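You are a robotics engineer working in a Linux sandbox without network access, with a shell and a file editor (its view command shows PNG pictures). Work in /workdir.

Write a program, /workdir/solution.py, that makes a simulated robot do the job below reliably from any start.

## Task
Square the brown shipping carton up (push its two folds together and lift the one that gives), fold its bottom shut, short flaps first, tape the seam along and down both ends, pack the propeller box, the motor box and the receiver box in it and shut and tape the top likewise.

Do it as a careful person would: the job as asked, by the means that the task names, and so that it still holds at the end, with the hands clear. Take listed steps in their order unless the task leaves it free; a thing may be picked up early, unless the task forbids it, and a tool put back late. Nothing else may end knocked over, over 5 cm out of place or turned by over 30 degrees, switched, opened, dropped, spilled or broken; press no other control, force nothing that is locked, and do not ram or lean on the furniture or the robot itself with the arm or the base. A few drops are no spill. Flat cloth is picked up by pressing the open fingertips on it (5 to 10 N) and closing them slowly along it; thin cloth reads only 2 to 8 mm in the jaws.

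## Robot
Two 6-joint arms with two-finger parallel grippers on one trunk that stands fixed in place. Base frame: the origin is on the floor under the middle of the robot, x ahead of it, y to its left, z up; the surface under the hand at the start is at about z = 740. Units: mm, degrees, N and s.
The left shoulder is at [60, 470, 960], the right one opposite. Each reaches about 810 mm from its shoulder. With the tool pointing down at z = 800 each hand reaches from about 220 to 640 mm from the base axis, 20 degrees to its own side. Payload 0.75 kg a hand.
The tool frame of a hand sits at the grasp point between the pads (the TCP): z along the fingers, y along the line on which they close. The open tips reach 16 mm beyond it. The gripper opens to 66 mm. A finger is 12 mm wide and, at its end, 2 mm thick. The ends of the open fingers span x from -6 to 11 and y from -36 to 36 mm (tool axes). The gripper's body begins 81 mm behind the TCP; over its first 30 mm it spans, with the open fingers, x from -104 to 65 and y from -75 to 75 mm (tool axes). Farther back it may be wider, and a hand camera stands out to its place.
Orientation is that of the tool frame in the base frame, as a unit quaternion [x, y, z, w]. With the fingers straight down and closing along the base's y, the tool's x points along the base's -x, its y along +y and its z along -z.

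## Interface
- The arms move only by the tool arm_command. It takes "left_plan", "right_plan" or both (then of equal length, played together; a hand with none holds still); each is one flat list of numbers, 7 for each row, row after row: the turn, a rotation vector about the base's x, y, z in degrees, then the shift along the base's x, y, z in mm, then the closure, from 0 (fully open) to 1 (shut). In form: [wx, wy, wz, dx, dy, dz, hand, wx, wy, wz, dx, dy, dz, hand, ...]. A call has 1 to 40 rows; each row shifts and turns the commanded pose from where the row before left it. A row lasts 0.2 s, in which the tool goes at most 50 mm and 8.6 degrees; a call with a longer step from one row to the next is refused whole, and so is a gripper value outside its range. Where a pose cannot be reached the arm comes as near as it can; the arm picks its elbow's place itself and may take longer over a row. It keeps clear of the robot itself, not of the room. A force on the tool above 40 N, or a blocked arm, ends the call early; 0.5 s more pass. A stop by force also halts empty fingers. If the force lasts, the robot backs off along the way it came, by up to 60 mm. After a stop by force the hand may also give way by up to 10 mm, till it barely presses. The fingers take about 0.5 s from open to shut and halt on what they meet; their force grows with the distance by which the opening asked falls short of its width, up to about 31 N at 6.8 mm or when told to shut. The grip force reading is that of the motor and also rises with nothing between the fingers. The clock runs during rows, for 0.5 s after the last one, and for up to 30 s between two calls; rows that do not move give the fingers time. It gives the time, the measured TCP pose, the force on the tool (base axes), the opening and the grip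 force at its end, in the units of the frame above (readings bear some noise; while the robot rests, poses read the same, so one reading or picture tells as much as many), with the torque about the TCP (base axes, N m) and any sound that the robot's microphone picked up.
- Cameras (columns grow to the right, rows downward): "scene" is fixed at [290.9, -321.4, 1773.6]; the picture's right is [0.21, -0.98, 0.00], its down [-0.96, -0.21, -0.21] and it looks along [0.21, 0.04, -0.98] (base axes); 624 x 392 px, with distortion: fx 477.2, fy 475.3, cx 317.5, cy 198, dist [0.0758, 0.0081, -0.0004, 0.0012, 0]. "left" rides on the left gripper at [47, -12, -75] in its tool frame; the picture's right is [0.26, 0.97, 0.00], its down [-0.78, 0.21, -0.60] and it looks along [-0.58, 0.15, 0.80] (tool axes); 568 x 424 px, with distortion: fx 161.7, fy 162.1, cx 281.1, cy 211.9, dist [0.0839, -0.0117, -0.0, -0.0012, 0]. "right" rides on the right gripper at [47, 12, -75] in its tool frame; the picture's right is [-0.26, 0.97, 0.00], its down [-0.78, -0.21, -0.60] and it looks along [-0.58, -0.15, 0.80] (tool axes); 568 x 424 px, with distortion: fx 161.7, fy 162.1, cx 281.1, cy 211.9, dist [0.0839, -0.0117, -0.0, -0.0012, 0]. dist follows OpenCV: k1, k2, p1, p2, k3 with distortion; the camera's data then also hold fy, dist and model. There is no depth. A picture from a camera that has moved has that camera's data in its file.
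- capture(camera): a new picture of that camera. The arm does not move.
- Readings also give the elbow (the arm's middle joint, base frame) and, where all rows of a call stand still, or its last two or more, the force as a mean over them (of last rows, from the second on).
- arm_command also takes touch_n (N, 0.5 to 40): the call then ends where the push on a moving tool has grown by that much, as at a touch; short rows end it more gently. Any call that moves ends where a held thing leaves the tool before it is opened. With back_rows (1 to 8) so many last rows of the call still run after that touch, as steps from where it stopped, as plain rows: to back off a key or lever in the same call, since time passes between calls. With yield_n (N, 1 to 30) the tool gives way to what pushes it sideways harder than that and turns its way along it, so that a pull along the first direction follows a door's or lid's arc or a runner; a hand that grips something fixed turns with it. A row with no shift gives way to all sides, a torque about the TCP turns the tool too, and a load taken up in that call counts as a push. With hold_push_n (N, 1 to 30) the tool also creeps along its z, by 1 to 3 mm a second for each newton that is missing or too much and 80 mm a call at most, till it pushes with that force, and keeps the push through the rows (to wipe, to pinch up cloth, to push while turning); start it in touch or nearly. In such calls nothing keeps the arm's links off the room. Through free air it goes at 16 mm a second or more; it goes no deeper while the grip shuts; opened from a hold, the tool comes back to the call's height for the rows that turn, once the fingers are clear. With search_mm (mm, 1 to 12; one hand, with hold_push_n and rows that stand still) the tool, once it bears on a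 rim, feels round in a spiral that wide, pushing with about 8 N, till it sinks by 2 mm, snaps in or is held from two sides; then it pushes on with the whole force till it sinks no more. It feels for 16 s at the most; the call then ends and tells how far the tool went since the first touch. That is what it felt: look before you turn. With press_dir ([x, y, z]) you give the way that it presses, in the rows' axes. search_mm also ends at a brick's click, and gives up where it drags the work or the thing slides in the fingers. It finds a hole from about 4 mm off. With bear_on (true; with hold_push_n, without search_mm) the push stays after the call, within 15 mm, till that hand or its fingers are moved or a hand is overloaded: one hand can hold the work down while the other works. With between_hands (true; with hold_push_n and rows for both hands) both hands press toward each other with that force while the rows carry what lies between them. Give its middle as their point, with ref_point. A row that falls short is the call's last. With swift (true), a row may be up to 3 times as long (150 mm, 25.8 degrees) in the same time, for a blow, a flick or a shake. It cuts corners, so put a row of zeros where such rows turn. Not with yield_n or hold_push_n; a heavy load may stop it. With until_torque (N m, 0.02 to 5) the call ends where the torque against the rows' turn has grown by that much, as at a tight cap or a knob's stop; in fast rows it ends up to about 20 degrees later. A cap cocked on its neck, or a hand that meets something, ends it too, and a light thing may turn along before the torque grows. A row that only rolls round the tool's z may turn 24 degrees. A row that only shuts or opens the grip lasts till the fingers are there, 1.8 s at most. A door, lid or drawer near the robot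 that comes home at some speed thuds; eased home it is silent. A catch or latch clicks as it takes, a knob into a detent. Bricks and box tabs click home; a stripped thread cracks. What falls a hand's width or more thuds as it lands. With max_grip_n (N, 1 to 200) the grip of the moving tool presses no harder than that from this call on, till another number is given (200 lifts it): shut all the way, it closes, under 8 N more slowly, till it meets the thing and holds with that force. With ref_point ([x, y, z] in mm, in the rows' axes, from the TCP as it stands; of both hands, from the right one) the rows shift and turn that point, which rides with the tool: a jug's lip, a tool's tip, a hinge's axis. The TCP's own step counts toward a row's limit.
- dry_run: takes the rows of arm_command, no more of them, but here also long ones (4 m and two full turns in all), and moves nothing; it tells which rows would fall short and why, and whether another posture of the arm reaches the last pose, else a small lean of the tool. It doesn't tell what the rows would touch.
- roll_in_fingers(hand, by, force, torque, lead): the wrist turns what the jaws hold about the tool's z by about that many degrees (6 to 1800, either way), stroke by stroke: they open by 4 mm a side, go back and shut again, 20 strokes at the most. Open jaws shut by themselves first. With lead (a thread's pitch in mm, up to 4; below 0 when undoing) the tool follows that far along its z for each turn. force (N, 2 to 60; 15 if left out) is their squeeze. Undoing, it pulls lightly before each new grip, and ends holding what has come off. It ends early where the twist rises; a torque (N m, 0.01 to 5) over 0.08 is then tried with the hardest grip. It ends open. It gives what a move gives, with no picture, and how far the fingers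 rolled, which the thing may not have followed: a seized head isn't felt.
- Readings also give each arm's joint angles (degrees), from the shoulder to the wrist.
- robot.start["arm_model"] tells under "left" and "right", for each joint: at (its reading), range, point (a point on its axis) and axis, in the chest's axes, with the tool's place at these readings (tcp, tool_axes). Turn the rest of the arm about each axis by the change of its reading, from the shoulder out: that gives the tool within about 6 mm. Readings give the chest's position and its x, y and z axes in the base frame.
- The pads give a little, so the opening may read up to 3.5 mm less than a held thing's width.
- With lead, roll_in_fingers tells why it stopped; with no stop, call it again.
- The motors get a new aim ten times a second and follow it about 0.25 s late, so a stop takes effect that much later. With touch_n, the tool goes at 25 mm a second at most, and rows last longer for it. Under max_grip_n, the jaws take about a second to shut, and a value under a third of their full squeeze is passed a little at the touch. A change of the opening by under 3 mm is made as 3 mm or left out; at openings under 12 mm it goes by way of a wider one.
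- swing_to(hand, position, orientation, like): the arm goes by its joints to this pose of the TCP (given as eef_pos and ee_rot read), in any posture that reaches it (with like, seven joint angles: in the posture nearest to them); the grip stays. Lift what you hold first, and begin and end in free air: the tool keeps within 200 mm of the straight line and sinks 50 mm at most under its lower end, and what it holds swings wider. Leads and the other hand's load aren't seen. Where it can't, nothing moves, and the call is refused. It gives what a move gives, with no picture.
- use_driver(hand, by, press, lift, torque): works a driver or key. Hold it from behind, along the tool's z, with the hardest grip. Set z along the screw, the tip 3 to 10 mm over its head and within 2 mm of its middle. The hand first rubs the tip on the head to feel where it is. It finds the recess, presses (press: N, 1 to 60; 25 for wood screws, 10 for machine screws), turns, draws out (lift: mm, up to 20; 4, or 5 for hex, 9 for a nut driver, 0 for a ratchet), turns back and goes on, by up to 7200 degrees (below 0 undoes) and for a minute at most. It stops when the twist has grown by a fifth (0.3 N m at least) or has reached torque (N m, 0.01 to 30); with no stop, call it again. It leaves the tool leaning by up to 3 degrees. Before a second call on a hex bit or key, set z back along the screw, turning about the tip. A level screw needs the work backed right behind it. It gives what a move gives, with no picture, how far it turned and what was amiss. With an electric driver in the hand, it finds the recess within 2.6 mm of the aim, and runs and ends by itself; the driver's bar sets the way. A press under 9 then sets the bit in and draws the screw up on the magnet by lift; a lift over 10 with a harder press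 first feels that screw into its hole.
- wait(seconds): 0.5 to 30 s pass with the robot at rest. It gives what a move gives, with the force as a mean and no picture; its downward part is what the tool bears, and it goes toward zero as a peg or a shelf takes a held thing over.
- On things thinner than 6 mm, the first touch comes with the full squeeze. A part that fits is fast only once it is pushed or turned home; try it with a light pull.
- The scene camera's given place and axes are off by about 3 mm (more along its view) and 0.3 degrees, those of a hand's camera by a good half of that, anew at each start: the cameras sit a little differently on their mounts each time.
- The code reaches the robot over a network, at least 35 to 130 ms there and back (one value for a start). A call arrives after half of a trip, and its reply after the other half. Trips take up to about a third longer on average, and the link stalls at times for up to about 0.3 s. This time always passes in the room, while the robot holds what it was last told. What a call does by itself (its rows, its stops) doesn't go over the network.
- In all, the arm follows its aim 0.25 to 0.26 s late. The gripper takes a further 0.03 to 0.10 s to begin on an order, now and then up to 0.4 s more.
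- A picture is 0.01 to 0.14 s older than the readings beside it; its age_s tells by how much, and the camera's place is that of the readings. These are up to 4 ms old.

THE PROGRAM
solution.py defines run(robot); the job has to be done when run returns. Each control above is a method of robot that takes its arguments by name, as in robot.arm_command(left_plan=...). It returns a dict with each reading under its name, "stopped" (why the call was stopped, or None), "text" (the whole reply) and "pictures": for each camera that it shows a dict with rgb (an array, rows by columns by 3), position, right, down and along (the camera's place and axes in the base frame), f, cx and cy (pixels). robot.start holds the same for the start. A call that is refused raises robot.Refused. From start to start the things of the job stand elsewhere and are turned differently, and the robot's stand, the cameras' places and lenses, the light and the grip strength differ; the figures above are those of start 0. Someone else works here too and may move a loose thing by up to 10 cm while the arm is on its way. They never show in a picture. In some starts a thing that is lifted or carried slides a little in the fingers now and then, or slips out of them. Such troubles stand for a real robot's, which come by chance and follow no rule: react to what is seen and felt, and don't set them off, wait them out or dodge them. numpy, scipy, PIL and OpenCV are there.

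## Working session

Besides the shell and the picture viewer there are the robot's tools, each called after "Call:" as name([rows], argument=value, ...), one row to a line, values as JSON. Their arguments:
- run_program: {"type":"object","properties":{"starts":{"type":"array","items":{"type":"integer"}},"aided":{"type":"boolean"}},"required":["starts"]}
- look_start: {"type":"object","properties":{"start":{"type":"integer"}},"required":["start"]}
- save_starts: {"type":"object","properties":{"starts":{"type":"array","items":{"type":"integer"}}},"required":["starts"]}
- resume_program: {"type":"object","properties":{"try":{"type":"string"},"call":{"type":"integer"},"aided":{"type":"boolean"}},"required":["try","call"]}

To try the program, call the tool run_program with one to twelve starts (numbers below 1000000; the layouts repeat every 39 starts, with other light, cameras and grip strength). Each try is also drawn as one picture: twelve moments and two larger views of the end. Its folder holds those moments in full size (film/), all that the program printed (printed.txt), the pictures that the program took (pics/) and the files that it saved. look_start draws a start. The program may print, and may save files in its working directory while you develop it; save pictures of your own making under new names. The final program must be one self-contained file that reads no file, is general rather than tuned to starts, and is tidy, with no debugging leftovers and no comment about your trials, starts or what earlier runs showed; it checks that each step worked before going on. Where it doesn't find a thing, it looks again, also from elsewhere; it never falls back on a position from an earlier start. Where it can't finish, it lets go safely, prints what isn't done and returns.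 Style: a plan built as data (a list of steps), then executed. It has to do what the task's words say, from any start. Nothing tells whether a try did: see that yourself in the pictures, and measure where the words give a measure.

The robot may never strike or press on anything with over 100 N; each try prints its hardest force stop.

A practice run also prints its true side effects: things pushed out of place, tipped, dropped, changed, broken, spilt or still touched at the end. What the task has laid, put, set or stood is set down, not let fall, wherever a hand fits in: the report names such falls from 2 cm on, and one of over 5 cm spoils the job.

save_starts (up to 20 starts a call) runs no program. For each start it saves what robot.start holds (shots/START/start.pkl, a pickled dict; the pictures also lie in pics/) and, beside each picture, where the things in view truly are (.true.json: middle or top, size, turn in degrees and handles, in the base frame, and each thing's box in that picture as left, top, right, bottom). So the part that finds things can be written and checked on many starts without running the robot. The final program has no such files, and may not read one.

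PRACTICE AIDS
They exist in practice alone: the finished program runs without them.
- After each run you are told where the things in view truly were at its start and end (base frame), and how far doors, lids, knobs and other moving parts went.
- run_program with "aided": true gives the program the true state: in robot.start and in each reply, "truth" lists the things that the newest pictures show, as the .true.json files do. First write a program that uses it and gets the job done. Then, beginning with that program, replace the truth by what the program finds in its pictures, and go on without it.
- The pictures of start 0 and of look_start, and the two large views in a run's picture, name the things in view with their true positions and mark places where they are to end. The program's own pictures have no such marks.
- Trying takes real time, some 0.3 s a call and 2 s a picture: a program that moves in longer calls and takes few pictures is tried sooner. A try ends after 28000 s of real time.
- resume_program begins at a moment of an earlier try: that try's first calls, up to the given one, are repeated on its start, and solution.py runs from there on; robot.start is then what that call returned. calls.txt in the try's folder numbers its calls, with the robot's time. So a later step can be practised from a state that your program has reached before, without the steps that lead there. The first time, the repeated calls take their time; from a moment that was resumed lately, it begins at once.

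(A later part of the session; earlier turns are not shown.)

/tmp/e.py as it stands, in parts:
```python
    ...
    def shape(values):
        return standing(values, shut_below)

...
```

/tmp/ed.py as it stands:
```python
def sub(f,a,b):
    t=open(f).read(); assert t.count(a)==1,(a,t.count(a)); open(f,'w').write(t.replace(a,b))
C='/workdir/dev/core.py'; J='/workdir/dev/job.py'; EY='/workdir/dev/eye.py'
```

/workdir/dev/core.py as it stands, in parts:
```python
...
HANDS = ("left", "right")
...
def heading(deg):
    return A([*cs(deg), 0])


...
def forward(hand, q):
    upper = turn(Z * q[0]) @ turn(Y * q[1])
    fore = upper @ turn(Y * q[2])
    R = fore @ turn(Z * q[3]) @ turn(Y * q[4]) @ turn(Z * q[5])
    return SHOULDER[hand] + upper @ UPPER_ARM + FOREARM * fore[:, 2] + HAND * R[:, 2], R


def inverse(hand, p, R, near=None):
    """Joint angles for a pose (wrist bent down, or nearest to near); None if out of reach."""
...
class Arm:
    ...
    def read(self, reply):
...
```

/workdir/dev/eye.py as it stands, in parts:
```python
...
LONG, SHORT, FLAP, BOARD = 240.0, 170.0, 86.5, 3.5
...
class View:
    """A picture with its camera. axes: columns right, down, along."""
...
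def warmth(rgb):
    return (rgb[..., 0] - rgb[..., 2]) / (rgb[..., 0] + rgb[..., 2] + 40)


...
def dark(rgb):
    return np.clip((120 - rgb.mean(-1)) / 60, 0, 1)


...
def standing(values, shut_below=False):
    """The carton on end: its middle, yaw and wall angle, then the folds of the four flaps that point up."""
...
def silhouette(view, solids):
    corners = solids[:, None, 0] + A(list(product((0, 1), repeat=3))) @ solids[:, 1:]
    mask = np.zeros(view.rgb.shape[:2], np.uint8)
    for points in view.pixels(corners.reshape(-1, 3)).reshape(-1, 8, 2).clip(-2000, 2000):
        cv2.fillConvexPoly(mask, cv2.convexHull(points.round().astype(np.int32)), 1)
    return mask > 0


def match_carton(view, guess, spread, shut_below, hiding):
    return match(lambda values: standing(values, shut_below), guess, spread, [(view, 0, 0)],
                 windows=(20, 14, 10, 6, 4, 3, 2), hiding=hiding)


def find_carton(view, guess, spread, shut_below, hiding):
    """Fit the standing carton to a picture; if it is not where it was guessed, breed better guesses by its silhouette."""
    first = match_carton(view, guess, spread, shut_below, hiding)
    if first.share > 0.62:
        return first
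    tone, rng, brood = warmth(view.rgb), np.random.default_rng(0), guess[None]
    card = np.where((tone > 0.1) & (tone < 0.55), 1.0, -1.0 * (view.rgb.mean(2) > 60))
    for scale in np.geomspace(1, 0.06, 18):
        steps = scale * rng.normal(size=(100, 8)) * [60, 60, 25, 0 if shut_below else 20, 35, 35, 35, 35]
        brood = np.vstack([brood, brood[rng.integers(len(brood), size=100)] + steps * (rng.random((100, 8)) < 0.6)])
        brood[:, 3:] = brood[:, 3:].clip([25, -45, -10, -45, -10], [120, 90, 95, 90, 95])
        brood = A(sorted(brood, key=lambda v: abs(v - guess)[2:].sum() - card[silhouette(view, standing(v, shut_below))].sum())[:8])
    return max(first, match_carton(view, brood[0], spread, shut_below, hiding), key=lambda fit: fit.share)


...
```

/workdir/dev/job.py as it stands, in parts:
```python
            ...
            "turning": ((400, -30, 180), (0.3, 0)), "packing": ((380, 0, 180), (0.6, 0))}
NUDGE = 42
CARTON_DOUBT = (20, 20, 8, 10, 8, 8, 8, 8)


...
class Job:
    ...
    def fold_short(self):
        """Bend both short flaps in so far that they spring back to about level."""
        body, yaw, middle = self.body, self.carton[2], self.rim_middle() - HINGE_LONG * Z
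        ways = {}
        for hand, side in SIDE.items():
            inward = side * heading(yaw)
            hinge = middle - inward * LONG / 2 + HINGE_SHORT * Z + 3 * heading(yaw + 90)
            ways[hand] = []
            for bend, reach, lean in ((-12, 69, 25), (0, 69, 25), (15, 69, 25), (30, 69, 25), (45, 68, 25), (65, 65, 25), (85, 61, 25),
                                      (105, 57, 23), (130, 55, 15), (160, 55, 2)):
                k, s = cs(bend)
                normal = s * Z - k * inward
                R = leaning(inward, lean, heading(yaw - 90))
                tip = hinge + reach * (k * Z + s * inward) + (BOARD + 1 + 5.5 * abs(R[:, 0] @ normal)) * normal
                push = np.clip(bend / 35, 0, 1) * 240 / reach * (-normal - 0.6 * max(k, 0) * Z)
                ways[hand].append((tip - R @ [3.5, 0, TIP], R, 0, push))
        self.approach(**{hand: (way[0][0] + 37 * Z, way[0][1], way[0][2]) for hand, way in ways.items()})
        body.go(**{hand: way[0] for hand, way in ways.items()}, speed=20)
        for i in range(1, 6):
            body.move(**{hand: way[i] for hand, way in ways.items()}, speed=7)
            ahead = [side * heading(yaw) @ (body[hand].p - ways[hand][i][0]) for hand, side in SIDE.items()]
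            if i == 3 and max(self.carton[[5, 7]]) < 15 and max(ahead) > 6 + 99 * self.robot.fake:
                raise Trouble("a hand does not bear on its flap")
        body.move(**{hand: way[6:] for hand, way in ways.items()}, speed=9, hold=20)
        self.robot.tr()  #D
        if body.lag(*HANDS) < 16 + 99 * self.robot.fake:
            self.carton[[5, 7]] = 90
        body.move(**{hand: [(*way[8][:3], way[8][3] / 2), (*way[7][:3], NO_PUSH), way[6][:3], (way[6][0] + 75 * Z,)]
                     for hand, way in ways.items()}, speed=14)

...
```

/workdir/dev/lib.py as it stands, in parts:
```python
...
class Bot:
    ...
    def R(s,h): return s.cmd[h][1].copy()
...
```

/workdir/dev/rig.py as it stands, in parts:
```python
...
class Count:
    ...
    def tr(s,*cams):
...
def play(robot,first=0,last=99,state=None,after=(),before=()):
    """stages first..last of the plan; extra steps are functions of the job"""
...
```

View /workdir/v/a.png

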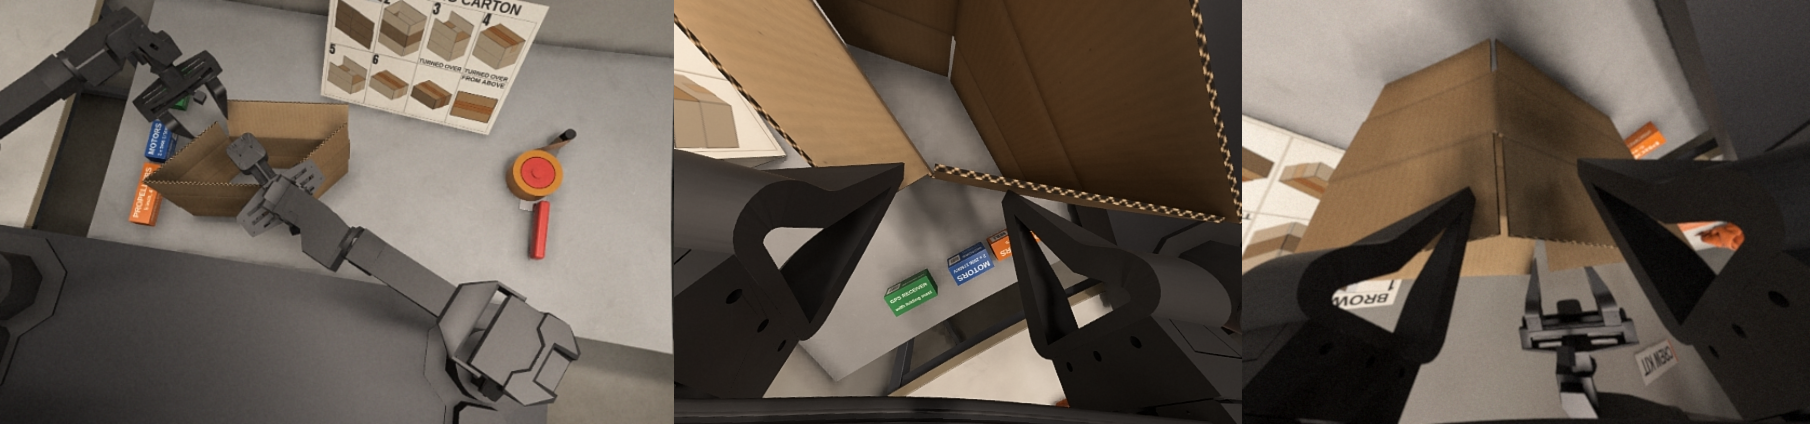

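```bash
cd /workdir && python3 - <<'E'
import cv2,glob,numpy as np
f=sorted(glob.glob('/workdir/runs/093_start51/film/*.png'))
ims=[cv2.imread(x) for x in f]; print(ims[0].shape)
h,w=ims[0].shape[:2]
ims=[cv2.resize(i[int(.05*h):int(.7*h),int(.12*w):int(.6*w)],(400,340)) for i in ims[:12]]
cv2.imwrite('/workdir/v/a.png',np.vstack([np.hstack(ims[i:i+4]) for i in (0,4,8)]))
E
```

```text
(400, 640, 3)
```

View /workdir/v/a.png

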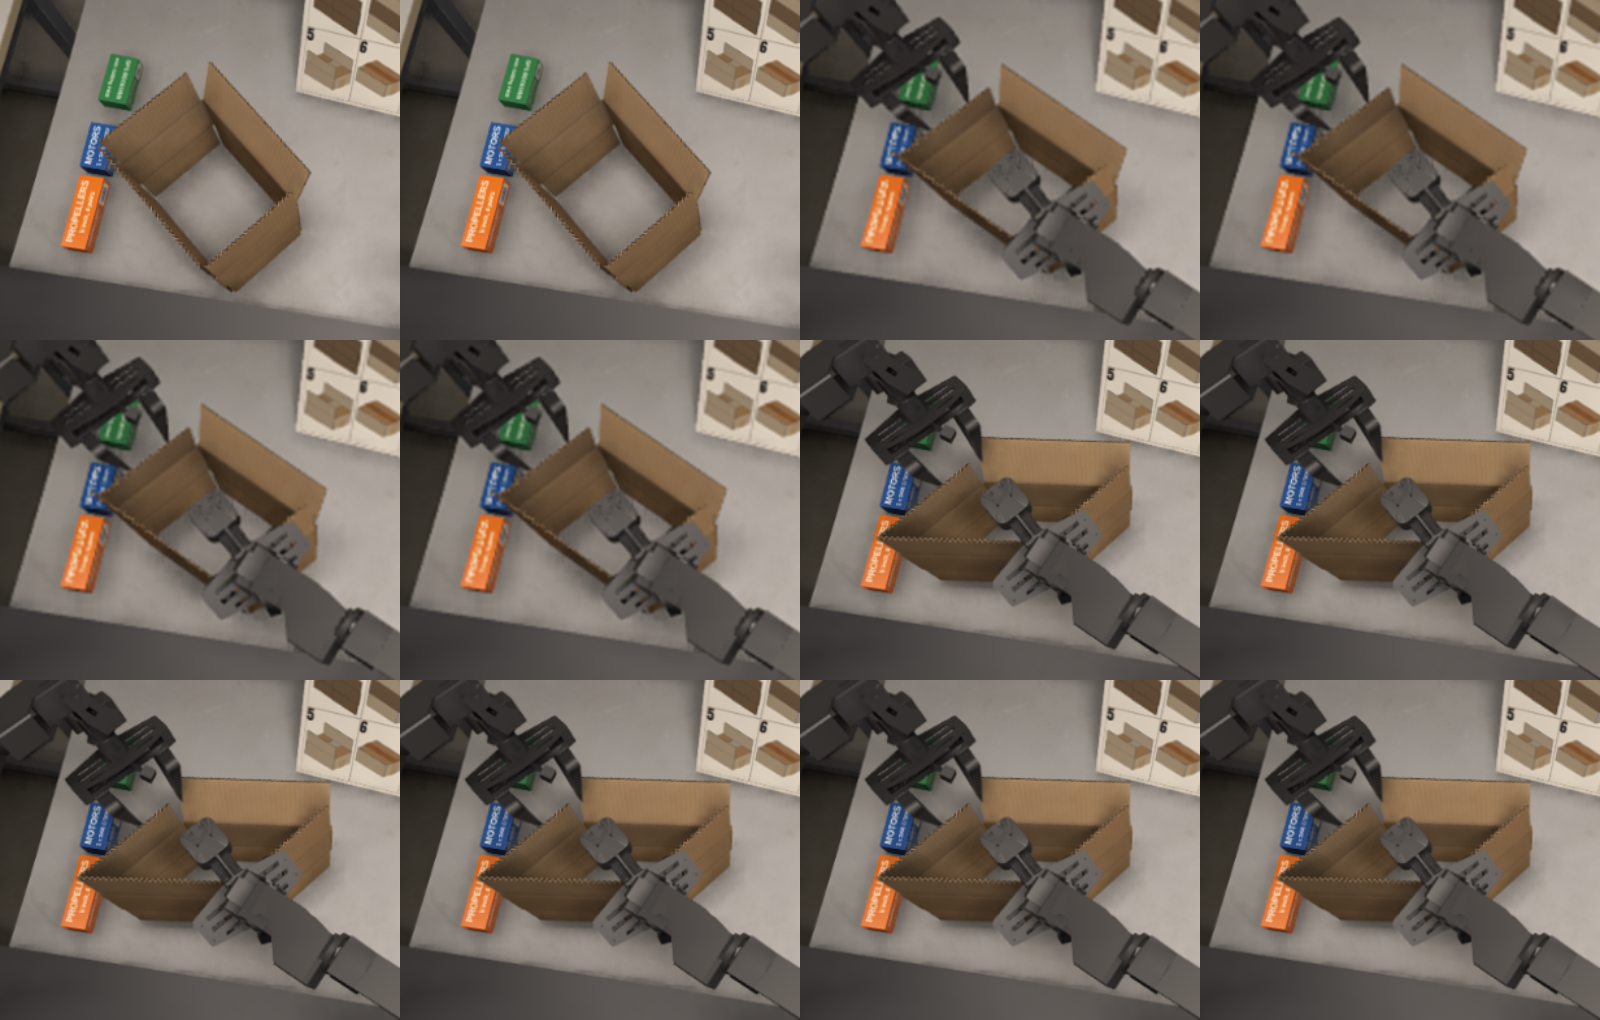

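```bash
cd /workdir && cat > /tmp/e.py <<'E'
exec(open('/tmp/ed.py').read())
sub(J,'''                tip = hinge + reach * (k * Z + s * inward) + (BOARD + 1 + 5.5 * abs(R[:, 0] @ normal)) * normal
                push = np.clip(bend / 35''','''                tip = hinge + reach * (k * Z + s * inward) + (BOARD + 1 + 5.5 * abs(R[:, 0] @ normal)) * normal
                tip += (not self.upright) * side * np.interp(bend, (0, 45, 65, 105), (0, BIAS, BIAS, 0)) * heading(yaw + 90)
                push = np.clip(bend / 35''')
sub(J,"NUDGE = 42\n","NUDGE = 42\nBIAS = 0\n")
E
python3 /tmp/e.py; cat > /tmp/x.sh <<'E'
cat > /workdir/solution.py <<F
import sys; sys.path.insert(0,'/workdir/dev')
from rig import *
import job as J
$1
def hook(job):
    job.rest=J.AWAY
    mv=job.body.move
    def move(**k):
        mv(**k)
        if 'left' in k and 'right' in k and k.get('speed') in (7,9,14): job.robot.tr('scene')
    job.body.move=move
    job.fold_short()
def run(robot):
    play(robot,7,6,state='${2:-090_start51/5_121.pkl}',before=[hook])
F
E
sh /tmp/x.sh "J.BIAS=-6"
```

```text
(no output)
```

Call:
resume_program(try="090_start51", call=121, aided=true)

```text
start 51: the program ran to its end; ended at 239 s after 21 calls; force stops 0; side effects: none; picture: runs/094_start51/film.png
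truly, at the start (base frame, mm): brown shipping carton middle [294.0, -168.0, 742.0], turned -80.0 degrees; propeller box middle [337.0, 178.0, 757.0], turned -175.0 degrees; brown shipping carton inside top [250.0, -176.0, 828.0], turned -80.0 degrees; motor box middle [315.0, 19.0, 760.0], turned -15.0 degrees; receiver box middle [489.0, 25.0, 755.0], turned 166.0 degrees; brown shipping carton left top flap middle [376.0, -117.0, 749.0], turned to 0.0 degrees (shut 90.0, open 0.0); brown shipping carton left wall middle [287.0, -133.0, 749.0], turned to 2.0 degrees (shut 90.0, open 0.0); brown shipping carton front top flap middle [386.0, -151.0, 742.0], turned to 0.0 degrees (shut 90.0, open 0.0); brown shipping carton left bottom flap middle [199.0, -150.0, 749.0], turned to 0.0 degrees (shut 90.0, open 0.0); brown shipping carton back top flap middle [417.0, -318.0, 752.0], turned to 0.0 degrees (shut 90.0, open 0.0); brown shipping carton back wall middle [324.0, -335.0, 752.0], turned to 178.0 degrees (shut 90.0, open 0.0); brown shipping carton front bottom flap middle [201.0, -185.0, 742.0], turned to 0.0 degrees (shut 90.0, open 0.0); brown shipping carton back bottom flap middle [232.0, -352.0, 752.0], turned to 0.0 degrees (shut 90.0, open 0.0); leaflet middle [687.0, -273.0, 873.0], turned -94.0 degrees
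truly, at the end (base frame, mm): brown shipping carton middle [283.0, 88.0, 876.0], turned -128.0 degrees; propeller box middle [303.0, 289.0, 757.0], turned 0.0 degrees; brown shipping carton inside top [352.0, 35.0, 921.0], turned -128.0 degrees; motor box middle [431.0, 291.0, 760.0], turned 0.0 degrees; receiver box middle [577.0, 290.0, 755.0], turned 179.0 degrees; brown shipping carton right bottom flap middle [302.0, -32.0, 912.0], turned to 104.7 degrees (shut 90.0, open 0.0); brown shipping carton left bottom flap middle [398.0, 97.0, 912.0], turned to 104.5 degrees (shut 90.0, open 0.0); brown shipping carton front bottom flap middle [283.0, 88.0, 970.0], turned to 0.1 degrees (shut 90.0, open 0.0); brown shipping carton back bottom flap middle [430.0, -34.0, 967.0], turned to -22.9 degrees (shut 90.0, open 0.0); brown shipping carton right wall middle [275.0, -64.0, 876.0], turned to 87.7 degrees (shut 90.0, open 0.0); brown shipping carton left wall middle [424.0, 129.0, 876.0], turned to 87.7 degrees (shut 90.0, open 0.0); brown shipping carton back wall middle [416.0, -23.0, 876.0], turned to 92.3 degrees (shut 90.0, open 0.0); brown shipping carton right top flap middle [275.0, -64.0, 787.0], turned to 0.2 degrees (shut 90.0, open 0.0); brown shipping carton left top flap middle [425.0, 129.0, 787.0], turned to -1.2 degrees (shut 90.0, open 0.0); brown shipping carton back top flap middle [416.0, -23.0, 783.0], turned to 1.0 degrees (shut 90.0, open 0.0); brown shipping carton front top flap middle [283.0, 88.0, 783.0], turned to -0.2 degrees (shut 90.0, open 0.0)
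truly, parts that move: brown shipping carton left top flap turns from 90 (shut) to 0 (open) degrees: 0 at the start, -1.2 to 0 on the way, -1.2 at the end; brown shipping carton left wall turns from 90 (shut) to 0 (open) degrees: 2 at the start, 2 to 91.7 on the way, 87.7 at the end; brown shipping carton front top flap turns from 90 (shut) to 0 (open) degrees: 0 at the start, -0.2 to 0.5 on the way, -0.2 at the end; brown shipping carton left bottom flap turns from 90 (shut) to 0 (open) degrees: 0 at the start, -1.3 to 154.8 on the way, 104.5 at the end; brown shipping carton back top flap turns from 90 (shut) to 0 (open) degrees: 0 at the start, 0 to 1 on the way, 1 at the end; brown shipping carton back wall turns from 90 (shut) to 0 (open) degrees: 178 at the start, 88.3 to 178 on the way, 92.3 at the end; brown shipping carton front bottom flap turns from 90 (shut) to 0 (open) degrees: 0 at the start, 0 to 0.1 on the way, 0.1 at the end; brown shipping carton back bottom flap turns from 90 (shut) to 0 (open) degrees: 0 at the start, -22.9 to 0 on the way, -22.9 at the end
```

```bash
cd /workdir && grep truth $(ls -d runs/* | tail -1)/log.txt | cut -c1-200; sh /tmp/x.sh "J.BIAS=12"
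```

```text
    truth [279.0, 86.0, 876.0] -129.0 90 BBF=-23 BW=90 LW=90 RW=90
    truth [281.0, 86.0, 876.0] -128.0 90 BBF=-23 LBF=11 RBF=14 BW=91 LW=89 RW=89
    truth [281.0, 87.0, 876.0] -128.0 90 BBF=-23 LBF=26 RBF=30 BW=92 LW=88 RW=88
    truth [281.0, 87.0, 876.0] -127.0 90 BBF=-23 LBF=42 RBF=47 BW=92 LW=88 RW=88
    truth [281.0, 87.0, 876.0] -127.0 90 BBF=-23 LBF=60 RBF=66 BW=92 LW=88 RW=88
    truth [283.0, 88.0, 876.0] -128.0 90 BBF=-23 LBF=155 RBF=161 BW=92 LW=88 RW=88
    truth [283.0, 88.0, 876.0] -128.0 90 BBF=-23 LBF=155 RBF=161 BW=92 LW=88 RW=88
    truth [283.0, 88.0, 876.0] -128.0 90 BBF=-23 LBF=104 RBF=105 BW=92 LW=88 RW=88
```

Call:
resume_program(try="090_start51", call=121, aided=true)

```text
start 51: the program ran to its end; ended at 239 s after 21 calls; force stops 0; side effects: none; picture: runs/095_start51/film.png
truly, at the start (base frame, mm): brown shipping carton middle [294.0, -168.0, 742.0], turned -80.0 degrees; propeller box middle [337.0, 178.0, 757.0], turned -175.0 degrees; brown shipping carton inside top [250.0, -176.0, 828.0], turned -80.0 degrees; motor box middle [315.0, 19.0, 760.0], turned -15.0 degrees; receiver box middle [489.0, 25.0, 755.0], turned 166.0 degrees; brown shipping carton left top flap middle [376.0, -117.0, 749.0], turned to 0.0 degrees (shut 90.0, open 0.0); brown shipping carton left wall middle [287.0, -133.0, 749.0], turned to 2.0 degrees (shut 90.0, open 0.0); brown shipping carton front top flap middle [386.0, -151.0, 742.0], turned to 0.0 degrees (shut 90.0, open 0.0); brown shipping carton left bottom flap middle [199.0, -150.0, 749.0], turned to 0.0 degrees (shut 90.0, open 0.0); brown shipping carton back top flap middle [417.0, -318.0, 752.0], turned to 0.0 degrees (shut 90.0,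 open 0.0); brown shipping carton back wall middle [324.0, -335.0, 752.0], turned to 178.0 degrees (shut 90.0, open 0.0); brown shipping carton front bottom flap middle [201.0, -185.0, 742.0], turned to 0.0 degrees (shut 90.0, open 0.0); brown shipping carton back bottom flap middle [232.0, -352.0, 752.0], turned to 0.0 degrees (shut 90.0, open 0.0); leaflet middle [687.0, -273.0, 873.0], turned -94.0 degrees
truly, at the end (base frame, mm): brown shipping carton middle [282.0, 91.0, 876.0], turned -128.0 degrees; propeller box middle [303.0, 289.0, 757.0], turned 0.0 degrees; brown shipping carton inside top [350.0, 38.0, 921.0], turned -128.0 degrees; motor box middle [431.0, 291.0, 760.0], turned 0.0 degrees; receiver box middle [577.0, 290.0, 755.0], turned 179.0 degrees; brown shipping carton right bottom flap middle [301.0, -28.0, 919.0], turned to 95.7 degrees (shut 90.0, open 0.0); brown shipping carton left bottom flap middle [396.0, 98.0, 923.0], turned to 90.3 degrees (shut 90.0, open 0.0); brown shipping carton front bottom flap middle [281.0, 91.0, 970.0], turned to -0.9 degrees (shut 90.0, open 0.0); brown shipping carton back bottom flap middle [428.0, -31.0, 967.0], turned to -22.9 degrees (shut 90.0, open 0.0); brown shipping carton right wall middle [274.0, -61.0, 876.0], turned to 87.7 degrees (shut 90.0, open 0.0); brown shipping carton left wall middle [423.0, 131.0, 876.0], turned to 87.7 degrees (shut 90.0, open 0.0); brown shipping carton back wall middle [415.0, -21.0, 876.0], turned to 92.3 degrees (shut 90.0, open 0.0); brown shipping carton right top flap middle [274.0, -61.0, 787.0], turned to 0.2 degrees (shut 90.0, open 0.0); brown shipping carton left top flap middle [424.0, 132.0, 787.0], turned to -1.2 degrees (shut 90.0, open 0.0); brown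 shipping carton front top flap middle [283.0, 90.0, 783.0], turned to 1.2 degrees (shut 90.0, open 0.0); brown shipping carton back top flap middle [415.0, -21.0, 783.0], turned to -0.0 degrees (shut 90.0, open 0.0)
truly, parts that move: brown shipping carton left top flap turns from 90 (shut) to 0 (open) degrees: 0 at the start, -1.2 to 0 on the way, -1.2 at the end; brown shipping carton left wall turns from 90 (shut) to 0 (open) degrees: 2 at the start, 2 to 91.7 on the way, 87.7 at the end; brown shipping carton front top flap turns from 90 (shut) to 0 (open) degrees: 0 at the start, 0 to 1.2 on the way, 1.2 at the end; brown shipping carton left bottom flap turns from 90 (shut) to 0 (open) degrees: 0 at the start, -1.3 to 153.9 on the way, 90.3 at the end; brown shipping carton back top flap turns from 90 (shut) to 0 (open) degrees: 0 at the start, 0 to 0.5 on the way, -0 at the end; brown shipping carton back wall turns from 90 (shut) to 0 (open) degrees: 178 at the start, 88.3 to 178 on the way, 92.3 at the end; brown shipping carton front bottom flap turns from 90 (shut) to 0 (open) degrees: 0 at the start, -0.9 to 0.1 on the way, -0.9 at the end; brown shipping carton back bottom flap turns from 90 (shut) to 0 (open) degrees: 0 at the start, -22.9 to 0 on the way, -22.9 at the end
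```

```bash
cd /workdir && grep truth $(ls -d runs/* | tail -1)/log.txt | cut -c1-200
```

```text
    truth [279.0, 86.0, 876.0] -129.0 90 BBF=-23 BW=90 LW=90 RW=90
    truth [281.0, 87.0, 876.0] -128.0 90 BBF=-23 LBF=12 RBF=14 BW=92 LW=88 RW=88
    truth [282.0, 87.0, 876.0] -128.0 90 BBF=-23 LBF=27 RBF=29 BW=92 LW=88 RW=88
    truth [284.0, 88.0, 876.0] -129.0 90 BBF=-23 LBF=44 RBF=46 BW=91 LW=89 RW=89
    truth [284.0, 87.0, 876.0] -129.0 90 BBF=-23 LBF=62 RBF=66 BW=91 LW=89 RW=89
    truth [282.0, 91.0, 876.0] -128.0 90 BBF=-23 LBF=154 RBF=162 BW=92 LW=88 RW=88
    truth [282.0, 91.0, 876.0] -128.0 90 BBF=-23 LBF=154 RBF=162 BW=92 LW=88 RW=88
    truth [282.0, 91.0, 876.0] -128.0 90 BBF=-23 LBF=90 RBF=96 BW=92 LW=88 RW=88
```

```bash
cd /workdir && cat > solution.py <<'E'
import sys; sys.path.insert(0,'/workdir/dev')
from rig import *
def run(robot):
    sys.stdout=open('log.txt','w',buffering=1)
    r=Count(robot); r.truth={'a':1}; t=r.tr('scene','left','right')
    print({k:(v.get('now'),v['centre']) for k,v in t.items() if k.startswith('c')})
E
```

```text
(no output)
```

Call:
resume_program(try="090_start51", call=127, aided=true)

```text
start 51: the program crashed; ended at 222 s after 3 calls; force stops 0; side effects: spares carton left bottom is still touched; spares carton right bottom is still touched; picture: runs/096_start51/film.png
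truly, at the start (base frame, mm): brown shipping carton middle [294.0, -168.0, 742.0], turned -80.0 degrees; propeller box middle [337.0, 178.0, 757.0], turned -175.0 degrees; brown shipping carton inside top [250.0, -176.0, 828.0], turned -80.0 degrees; motor box middle [315.0, 19.0, 760.0], turned -15.0 degrees; receiver box middle [489.0, 25.0, 755.0], turned 166.0 degrees; brown shipping carton left top flap middle [376.0, -117.0, 749.0], turned to 0.0 degrees (shut 90.0, open 0.0); brown shipping carton left wall middle [287.0, -133.0, 749.0], turned to 2.0 degrees (shut 90.0, open 0.0); brown shipping carton front top flap middle [386.0, -151.0, 742.0], turned to 0.0 degrees (shut 90.0, open 0.0); brown shipping carton left bottom flap middle [199.0, -150.0, 749.0], turned to 0.0 degrees (shut 90.0, open 0.0); brown shipping carton back top flap middle [417.0, -318.0, 752.0], turned to 0.0 degrees (shut 90.0, open 0.0); brown shipping carton back wall middle [324.0, -335.0, 752.0], turned to 178.0 degrees (shut 90.0, open 0.0); brown shipping carton front bottom flap middle [201.0, -185.0, 742.0], turned to 0.0 degrees (shut 90.0, open 0.0); brown shipping carton back bottom flap middle [232.0, -352.0, 752.0], turned to 0.0 degrees (shut 90.0, open 0.0); leaflet middle [687.0, -273.0, 873.0], turned -94.0 degrees
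truly, at the end (base frame, mm): brown shipping carton middle [278.0, 86.0, 876.0], turned -129.0 degrees; propeller box middle [303.0, 289.0, 757.0], turned 0.0 degrees; brown shipping carton inside top [346.0, 31.0, 921.0], turned -129.0 degrees; motor box middle [431.0, 291.0, 760.0], turned 0.0 degrees; receiver box middle [577.0, 290.0, 755.0], turned 179.0 degrees; brown shipping carton right bottom flap middle [268.0, -64.0, 966.0], turned to 0.4 degrees (shut 90.0, open 0.0); brown shipping carton left bottom flap middle [423.0, 124.0, 966.0], turned to -0.3 degrees (shut 90.0, open 0.0); brown shipping carton left wall middle [423.0, 124.0, 876.0], turned to 89.5 degrees (shut 90.0, open 0.0); brown shipping carton right wall middle [268.0, -64.0, 876.0], turned to 89.5 degrees (shut 90.0, open 0.0); brown shipping carton front bottom flap middle [278.0, 85.0, 970.0], turned to 0.1 degrees (shut 90.0, open 0.0); brown shipping carton back bottom flap middle [425.0, -36.0, 967.0], turned to -22.9 degrees (shut 90.0, open 0.0); brown shipping carton back wall middle [412.0, -25.0, 876.0], turned to 90.5 degrees (shut 90.0, open 0.0); brown shipping carton left top flap middle [423.0, 125.0, 787.0], turned to -1.2 degrees (shut 90.0, open 0.0); brown shipping carton right top flap middle [268.0, -64.0, 787.0], turned to 0.2 degrees (shut 90.0, open 0.0); brown shipping carton back top flap middle [412.0, -25.0, 783.0], turned to 0.3 degrees (shut 90.0, open 0.0); brown shipping carton front top flap middle [279.0, 85.0, 783.0], turned to 0.5 degrees (shut 90.0, open 0.0)
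truly, parts that move: brown shipping carton left top flap turns from 90 (shut) to 0 (open) degrees: 0 at the start, -1.2 to 0 on the way, -1.2 at the end; brown shipping carton left wall turns from 90 (shut) to 0 (open) degrees: 2 at the start, 2 to 91.7 on the way, 89.5 at the end; brown shipping carton front top flap turns from 90 (shut) to 0 (open) degrees: 0 at the start, 0 to 0.5 on the way, 0.5 at the end; brown shipping carton left bottom flap turns from 90 (shut) to 0 (open) degrees: 0 at the start, -1.3 to 0 on the way, -0.3 at the end; brown shipping carton back top flap turns from 90 (shut) to 0 (open) degrees: 0 at the start, 0 to 0.3 on the way, 0.3 at the end; brown shipping carton back wall turns from 90 (shut) to 0 (open) degrees: 178 at the start, 88.3 to 178 on the way, 90.5 at the end; brown shipping carton front bottom flap turns from 90 (shut) to 0 (open) degrees: 0 at the start, 0 to 0.1 on the way, 0.1 at the end; brown shipping carton back bottom flap turns from 90 (shut) to 0 (open) degrees: 0 at the start, -22.9 to 0 on the way, -22.9 at the end
Traceback (most recent call last):
  File "solution.py", line 6, in run
    print({k:(v.get('now'),v['centre']) for k,v in t.items() if k.startswith('c')})
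                           ~^^^^^^^^^^
KeyError: 'centre'
```

Call:
resume_program(try="090_start51", call=128, aided=true)

```text
start 51: the program crashed; ended at 223 s after 3 calls; force stops 0; side effects: spares carton left bottom is still touched; spares carton right bottom is still touched; picture: runs/097_start51/film.png
truly, at the start (base frame, mm): brown shipping carton middle [294.0, -168.0, 742.0], turned -80.0 degrees; propeller box middle [337.0, 178.0, 757.0], turned -175.0 degrees; brown shipping carton inside top [250.0, -176.0, 828.0], turned -80.0 degrees; motor box middle [315.0, 19.0, 760.0], turned -15.0 degrees; receiver box middle [489.0, 25.0, 755.0], turned 166.0 degrees; brown shipping carton left top flap middle [376.0, -117.0, 749.0], turned to 0.0 degrees (shut 90.0, open 0.0); brown shipping carton left wall middle [287.0, -133.0, 749.0], turned to 2.0 degrees (shut 90.0, open 0.0); brown shipping carton front top flap middle [386.0, -151.0, 742.0], turned to 0.0 degrees (shut 90.0, open 0.0); brown shipping carton left bottom flap middle [199.0, -150.0, 749.0], turned to 0.0 degrees (shut 90.0, open 0.0); brown shipping carton back top flap middle [417.0, -318.0, 752.0], turned to 0.0 degrees (shut 90.0, open 0.0); brown shipping carton back wall middle [324.0, -335.0, 752.0], turned to 178.0 degrees (shut 90.0, open 0.0); brown shipping carton front bottom flap middle [201.0, -185.0, 742.0], turned to 0.0 degrees (shut 90.0, open 0.0); brown shipping carton back bottom flap middle [232.0, -352.0, 752.0], turned to 0.0 degrees (shut 90.0, open 0.0); leaflet middle [687.0, -273.0, 873.0], turned -94.0 degrees
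truly, at the end (base frame, mm): brown shipping carton middle [273.0, 90.0, 876.0], turned -102.0 degrees; propeller box middle [303.0, 289.0, 757.0], turned 0.0 degrees; brown shipping carton inside top [358.0, 71.0, 921.0], turned -102.0 degrees; motor box middle [431.0, 291.0, 760.0], turned 0.0 degrees; receiver box middle [577.0, 290.0, 755.0], turned 179.0 degrees; brown shipping carton right bottom flap middle [316.0, -81.0, 966.0], turned to 4.8 degrees (shut 90.0, open 0.0); brown shipping carton left bottom flap middle [364.0, 151.0, 966.0], turned to 4.7 degrees (shut 90.0, open 0.0); brown shipping carton right wall middle [313.0, -84.0, 876.0], turned to 62.4 degrees (shut 90.0, open 0.0); brown shipping carton left wall middle [367.0, 154.0, 876.0], turned to 62.4 degrees (shut 90.0, open 0.0); brown shipping carton back bottom flap middle [424.0, -23.0, 967.0], turned to -22.9 degrees (shut 90.0, open 0.0); brown shipping carton front bottom flap middle [272.0, 90.0, 970.0], turned to -0.9 degrees (shut 90.0, open 0.0); brown shipping carton back wall middle [407.0, -20.0, 876.0], turned to 117.6 degrees (shut 90.0, open 0.0); brown shipping carton right top flap middle [313.0, -83.0, 787.0], turned to 0.2 degrees (shut 90.0, open 0.0); brown shipping carton left top flap middle [367.0, 155.0, 787.0], turned to -1.2 degrees (shut 90.0, open 0.0); brown shipping carton back top flap middle [407.0, -20.0, 783.0], turned to 0.3 degrees (shut 90.0, open 0.0); brown shipping carton front top flap middle [273.0, 90.0, 783.0], turned to 0.5 degrees (shut 90.0, open 0.0)
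truly, parts that move: brown shipping carton left top flap turns from 90 (shut) to 0 (open) degrees: 0 at the start, -1.2 to 0 on the way, -1.2 at the end; brown shipping carton left wall turns from 90 (shut) to 0 (open) degrees: 2 at the start, 2 to 89.5 on the way, 62.4 at the end; brown shipping carton front top flap turns from 90 (shut) to 0 (open) degrees: 0 at the start, 0 to 0.5 on the way, 0.5 at the end; brown shipping carton left bottom flap turns from 90 (shut) to 0 (open) degrees: 0 at the start, -0.3 to 10.5 on the way, 4.7 at the end; brown shipping carton back top flap turns from 90 (shut) to 0 (open) degrees: 0 at the start, 0 to 0.3 on the way, 0.3 at the end; brown shipping carton back wall turns from 90 (shut) to 0 (open) degrees: 178 at the start, 90.5 to 178 on the way, 117.6 at the end; brown shipping carton front bottom flap turns from 90 (shut) to 0 (open) degrees: 0 at the start, -0.9 to 0.1 on the way, -0.9 at the end; brown shipping carton back bottom flap turns from 90 (shut) to 0 (open) degrees: 0 at the start, -22.9 to 0 on the way, -22.9 at the end
Traceback (most recent call last):
  File "solution.py", line 6, in run
    print({k:(v.get('now'),v['centre']) for k,v in t.items() if k.startswith('c')})
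                           ~^^^^^^^^^^
KeyError: 'centre'
```

```bash
cd /workdir && python3 - <<'E'
import cv2,glob,numpy as np
rows=[]
for d in sorted(glob.glob('/workdir/runs/09[67]_start51')):
    f=sorted(glob.glob(d+'/pics/*.png'))[-3:]
    ims=[cv2.imread(x) for x in f]
    h=424; rows.append(np.hstack([cv2.resize(i,(int(i.shape[1]*h/i.shape[0]),h)) for i in ims]))
cv2.imwrite('/workdir/v/a.png',np.vstack(rows))
E
```

```text
(no output)
```

View /workdir/v/a.png

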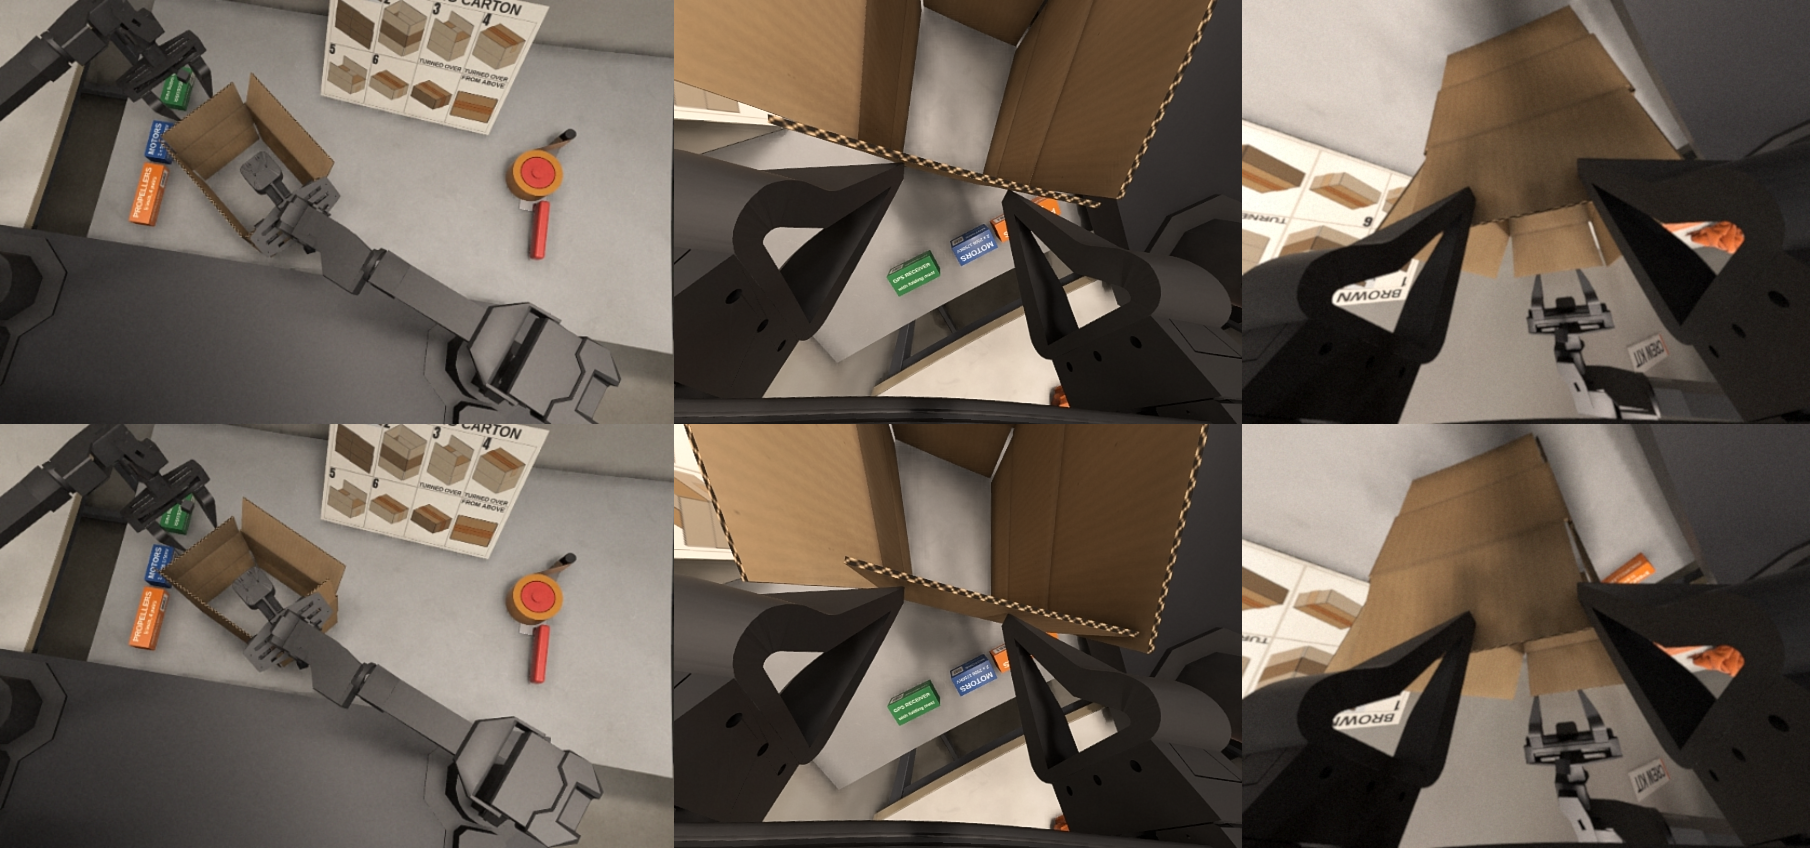

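```bash
cd /workdir && cat > /tmp/e.py <<'E'
exec(open('/tmp/ed.py').read())
sub(J,"                tip += (not self.upright) * side * np.interp(bend, (0, 45, 65, 105), (0, BIAS, BIAS, 0)) * heading(yaw + 90)\n","")
sub(J,"BIAS = 0\n","")
sub(EY,'''def match_carton(''','''def card_map(view):
    """1 where a picture shows card, -1 where it shows something else, 0 where it is dark."""
    tone = warmth(view.rgb)
    return np.where((tone > 0.1) & (tone < 0.55), 1.0, -1.0 * (view.rgb.mean(2) > 60))


def shear_seen(views, place, bend):
    """By about how many degrees a carton has sheared between two hands that bend its short flaps."""
    x, y, yaw, _, front, _, back, _ = place
    maps, worths = [card_map(view) for view in views], {}
    for shear in (0, 12, 24, 36, 48):
        short = 5 if shear else bend
        solids = standing([x, y, yaw + shear, 90 - shear, front, short, back, short])
        worths[shear] = sum(card[silhouette(view, solids)].sum() for view, card in zip(views, maps))
    print('    shear', {k: int(v / 1000) for k, v in worths.items()})  #D
    return max(worths, key=worths.get)


def match_carton(''')
sub(EY,'''    tone, rng, brood = warmth(view.rgb), np.random.default_rng(0), guess[None]
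    card = np.where((tone > 0.1) & (tone < 0.55), 1.0, -1.0 * (view.rgb.mean(2) > 60))
''','''    card, rng, brood = card_map(view), np.random.default_rng(0), guess[None]
''')
E
python3 /tmp/e.py; cat dev/pics.py | head -30; cat > /tmp/sh.py <<'E'
import sys; sys.path.insert(0,'/workdir/dev')
from rig import *; from job import *
import json,glob
job=pickle.load(open('/workdir/runs/090_start51/5_121.pkl','rb'))
def load(f):
    d=json.load(open(f)); d['rgb']=cv2.imread(f[:-4]+'png')[:,:,::-1]; V=View(d); h=f.split('_')[-1][:-5]
    a=job.body[h]; place,axes=job.eyes.mounts[h]
    R=V.axes@axes.T; p=V.place-R@place
    q=inverse(h,p,R)+a.offset; p,R=forward(h,q); V.place,V.axes=p+R@place,R@axes
    return V
ims=[]
for r,b in (('096',0),('097',13),('093',28)):
    fs=[sorted(glob.glob(f'/workdir/runs/{r}_start51/pics/*_{h}.json'))[-1] for h in HANDS]; vs=[load(f) for f in fs]
    print(r,shear_seen(vs,job.carton,b),shear_seen(vs[:1],job.carton,b),shear_seen(vs[1:],job.carton,b))
for f,b in zip(sorted(glob.glob('/workdir/runs/092_start51/pics/*_left.json')),(0,0,0,0,13,28,45,65)):
    print(f[-14:],b,shear_seen([load(f)],job.carton,b))
E
python3 /tmp/sh.py
```

```text
import sys,json,glob; sys.path.insert(0,'/workdir/dev')
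from rig import *; from job import *
def load(f):
    d=json.load(open(f[:-4]+'.json')); d['rgb']=cv2.imread(f)[:,:,::-1]; return View(d)
def calibrated(f):
    """the view of a saved picture as the program had it"""
    import os
    d=os.path.dirname(os.path.dirname(f)); job=pickle.load(open(glob.glob(d+'/0_*.pkl')[0],'rb')); v=load(f); cam=f[:-4].split('_')[-1]
    if cam=='scene': v.shift(job.eyes.scene_error); return v
    place,axes=job.eyes.mounts[cam]; R=v.axes@axes.T; p=v.place-R@A([47,-12*SIDE[cam],-75.]); q=inverse(cam,p,R)
    p,R=forward(cam,q+job.body[cam].offset); v.place,v.axes=p+R@place,R@axes; return v
    shear {0: 106, 12: 92, 24: 75, 36: 63, 48: 54}
    shear {0: 64, 12: 58, 24: 48, 36: 37, 48: 28}
    shear {0: 41, 12: 33, 24: 27, 36: 26, 48: 25}
096 0 0 0
    shear {0: 89, 12: 107, 24: 106, 36: 89, 48: 73}
    shear {0: 64, 12: 71, 24: 65, 36: 52, 48: 39}
    shear {0: 24, 12: 35, 24: 41, 36: 37, 48: 33}
097 12 12 24
    shear {0: 76, 12: 83, 24: 103, 36: 115, 48: 111}
    shear {0: 54, 12: 55, 24: 66, 36: 72, 48: 68}
    shear {0: 22, 12: 27, 24: 37, 36: 42, 48: 42}
093 36 36 36
    shear {0: 58, 12: 53, 24: 44, 36: 36, 48: 27}
/155_left.json 0 0
    shear {0: 57, 12: 51, 24: 41, 36: 33, 48: 25}
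/158_left.json 0 0
    shear {0: 55, 12: 48, 24: 38, 36: 30, 48: 24}
/161_left.json 0 0
    shear {0: 64, 12: 56, 24: 45, 36: 35, 48: 28}
/164_left.json 0 0
    shear {0: 69, 12: 65, 24: 53, 36: 42, 48: 32}
/167_left.json 13 0
    shear {0: 83, 12: 78, 24: 69, 36: 59, 48: 50}
/170_left.json 28 0
    shear {0: 93, 12: 84, 24: 89, 36: 86, 48: 73}
/173_left.json 45 0
    shear {0: 106, 12: 88, 24: 91, 36: 100, 48: 99}
/176_left.json 65 0
```

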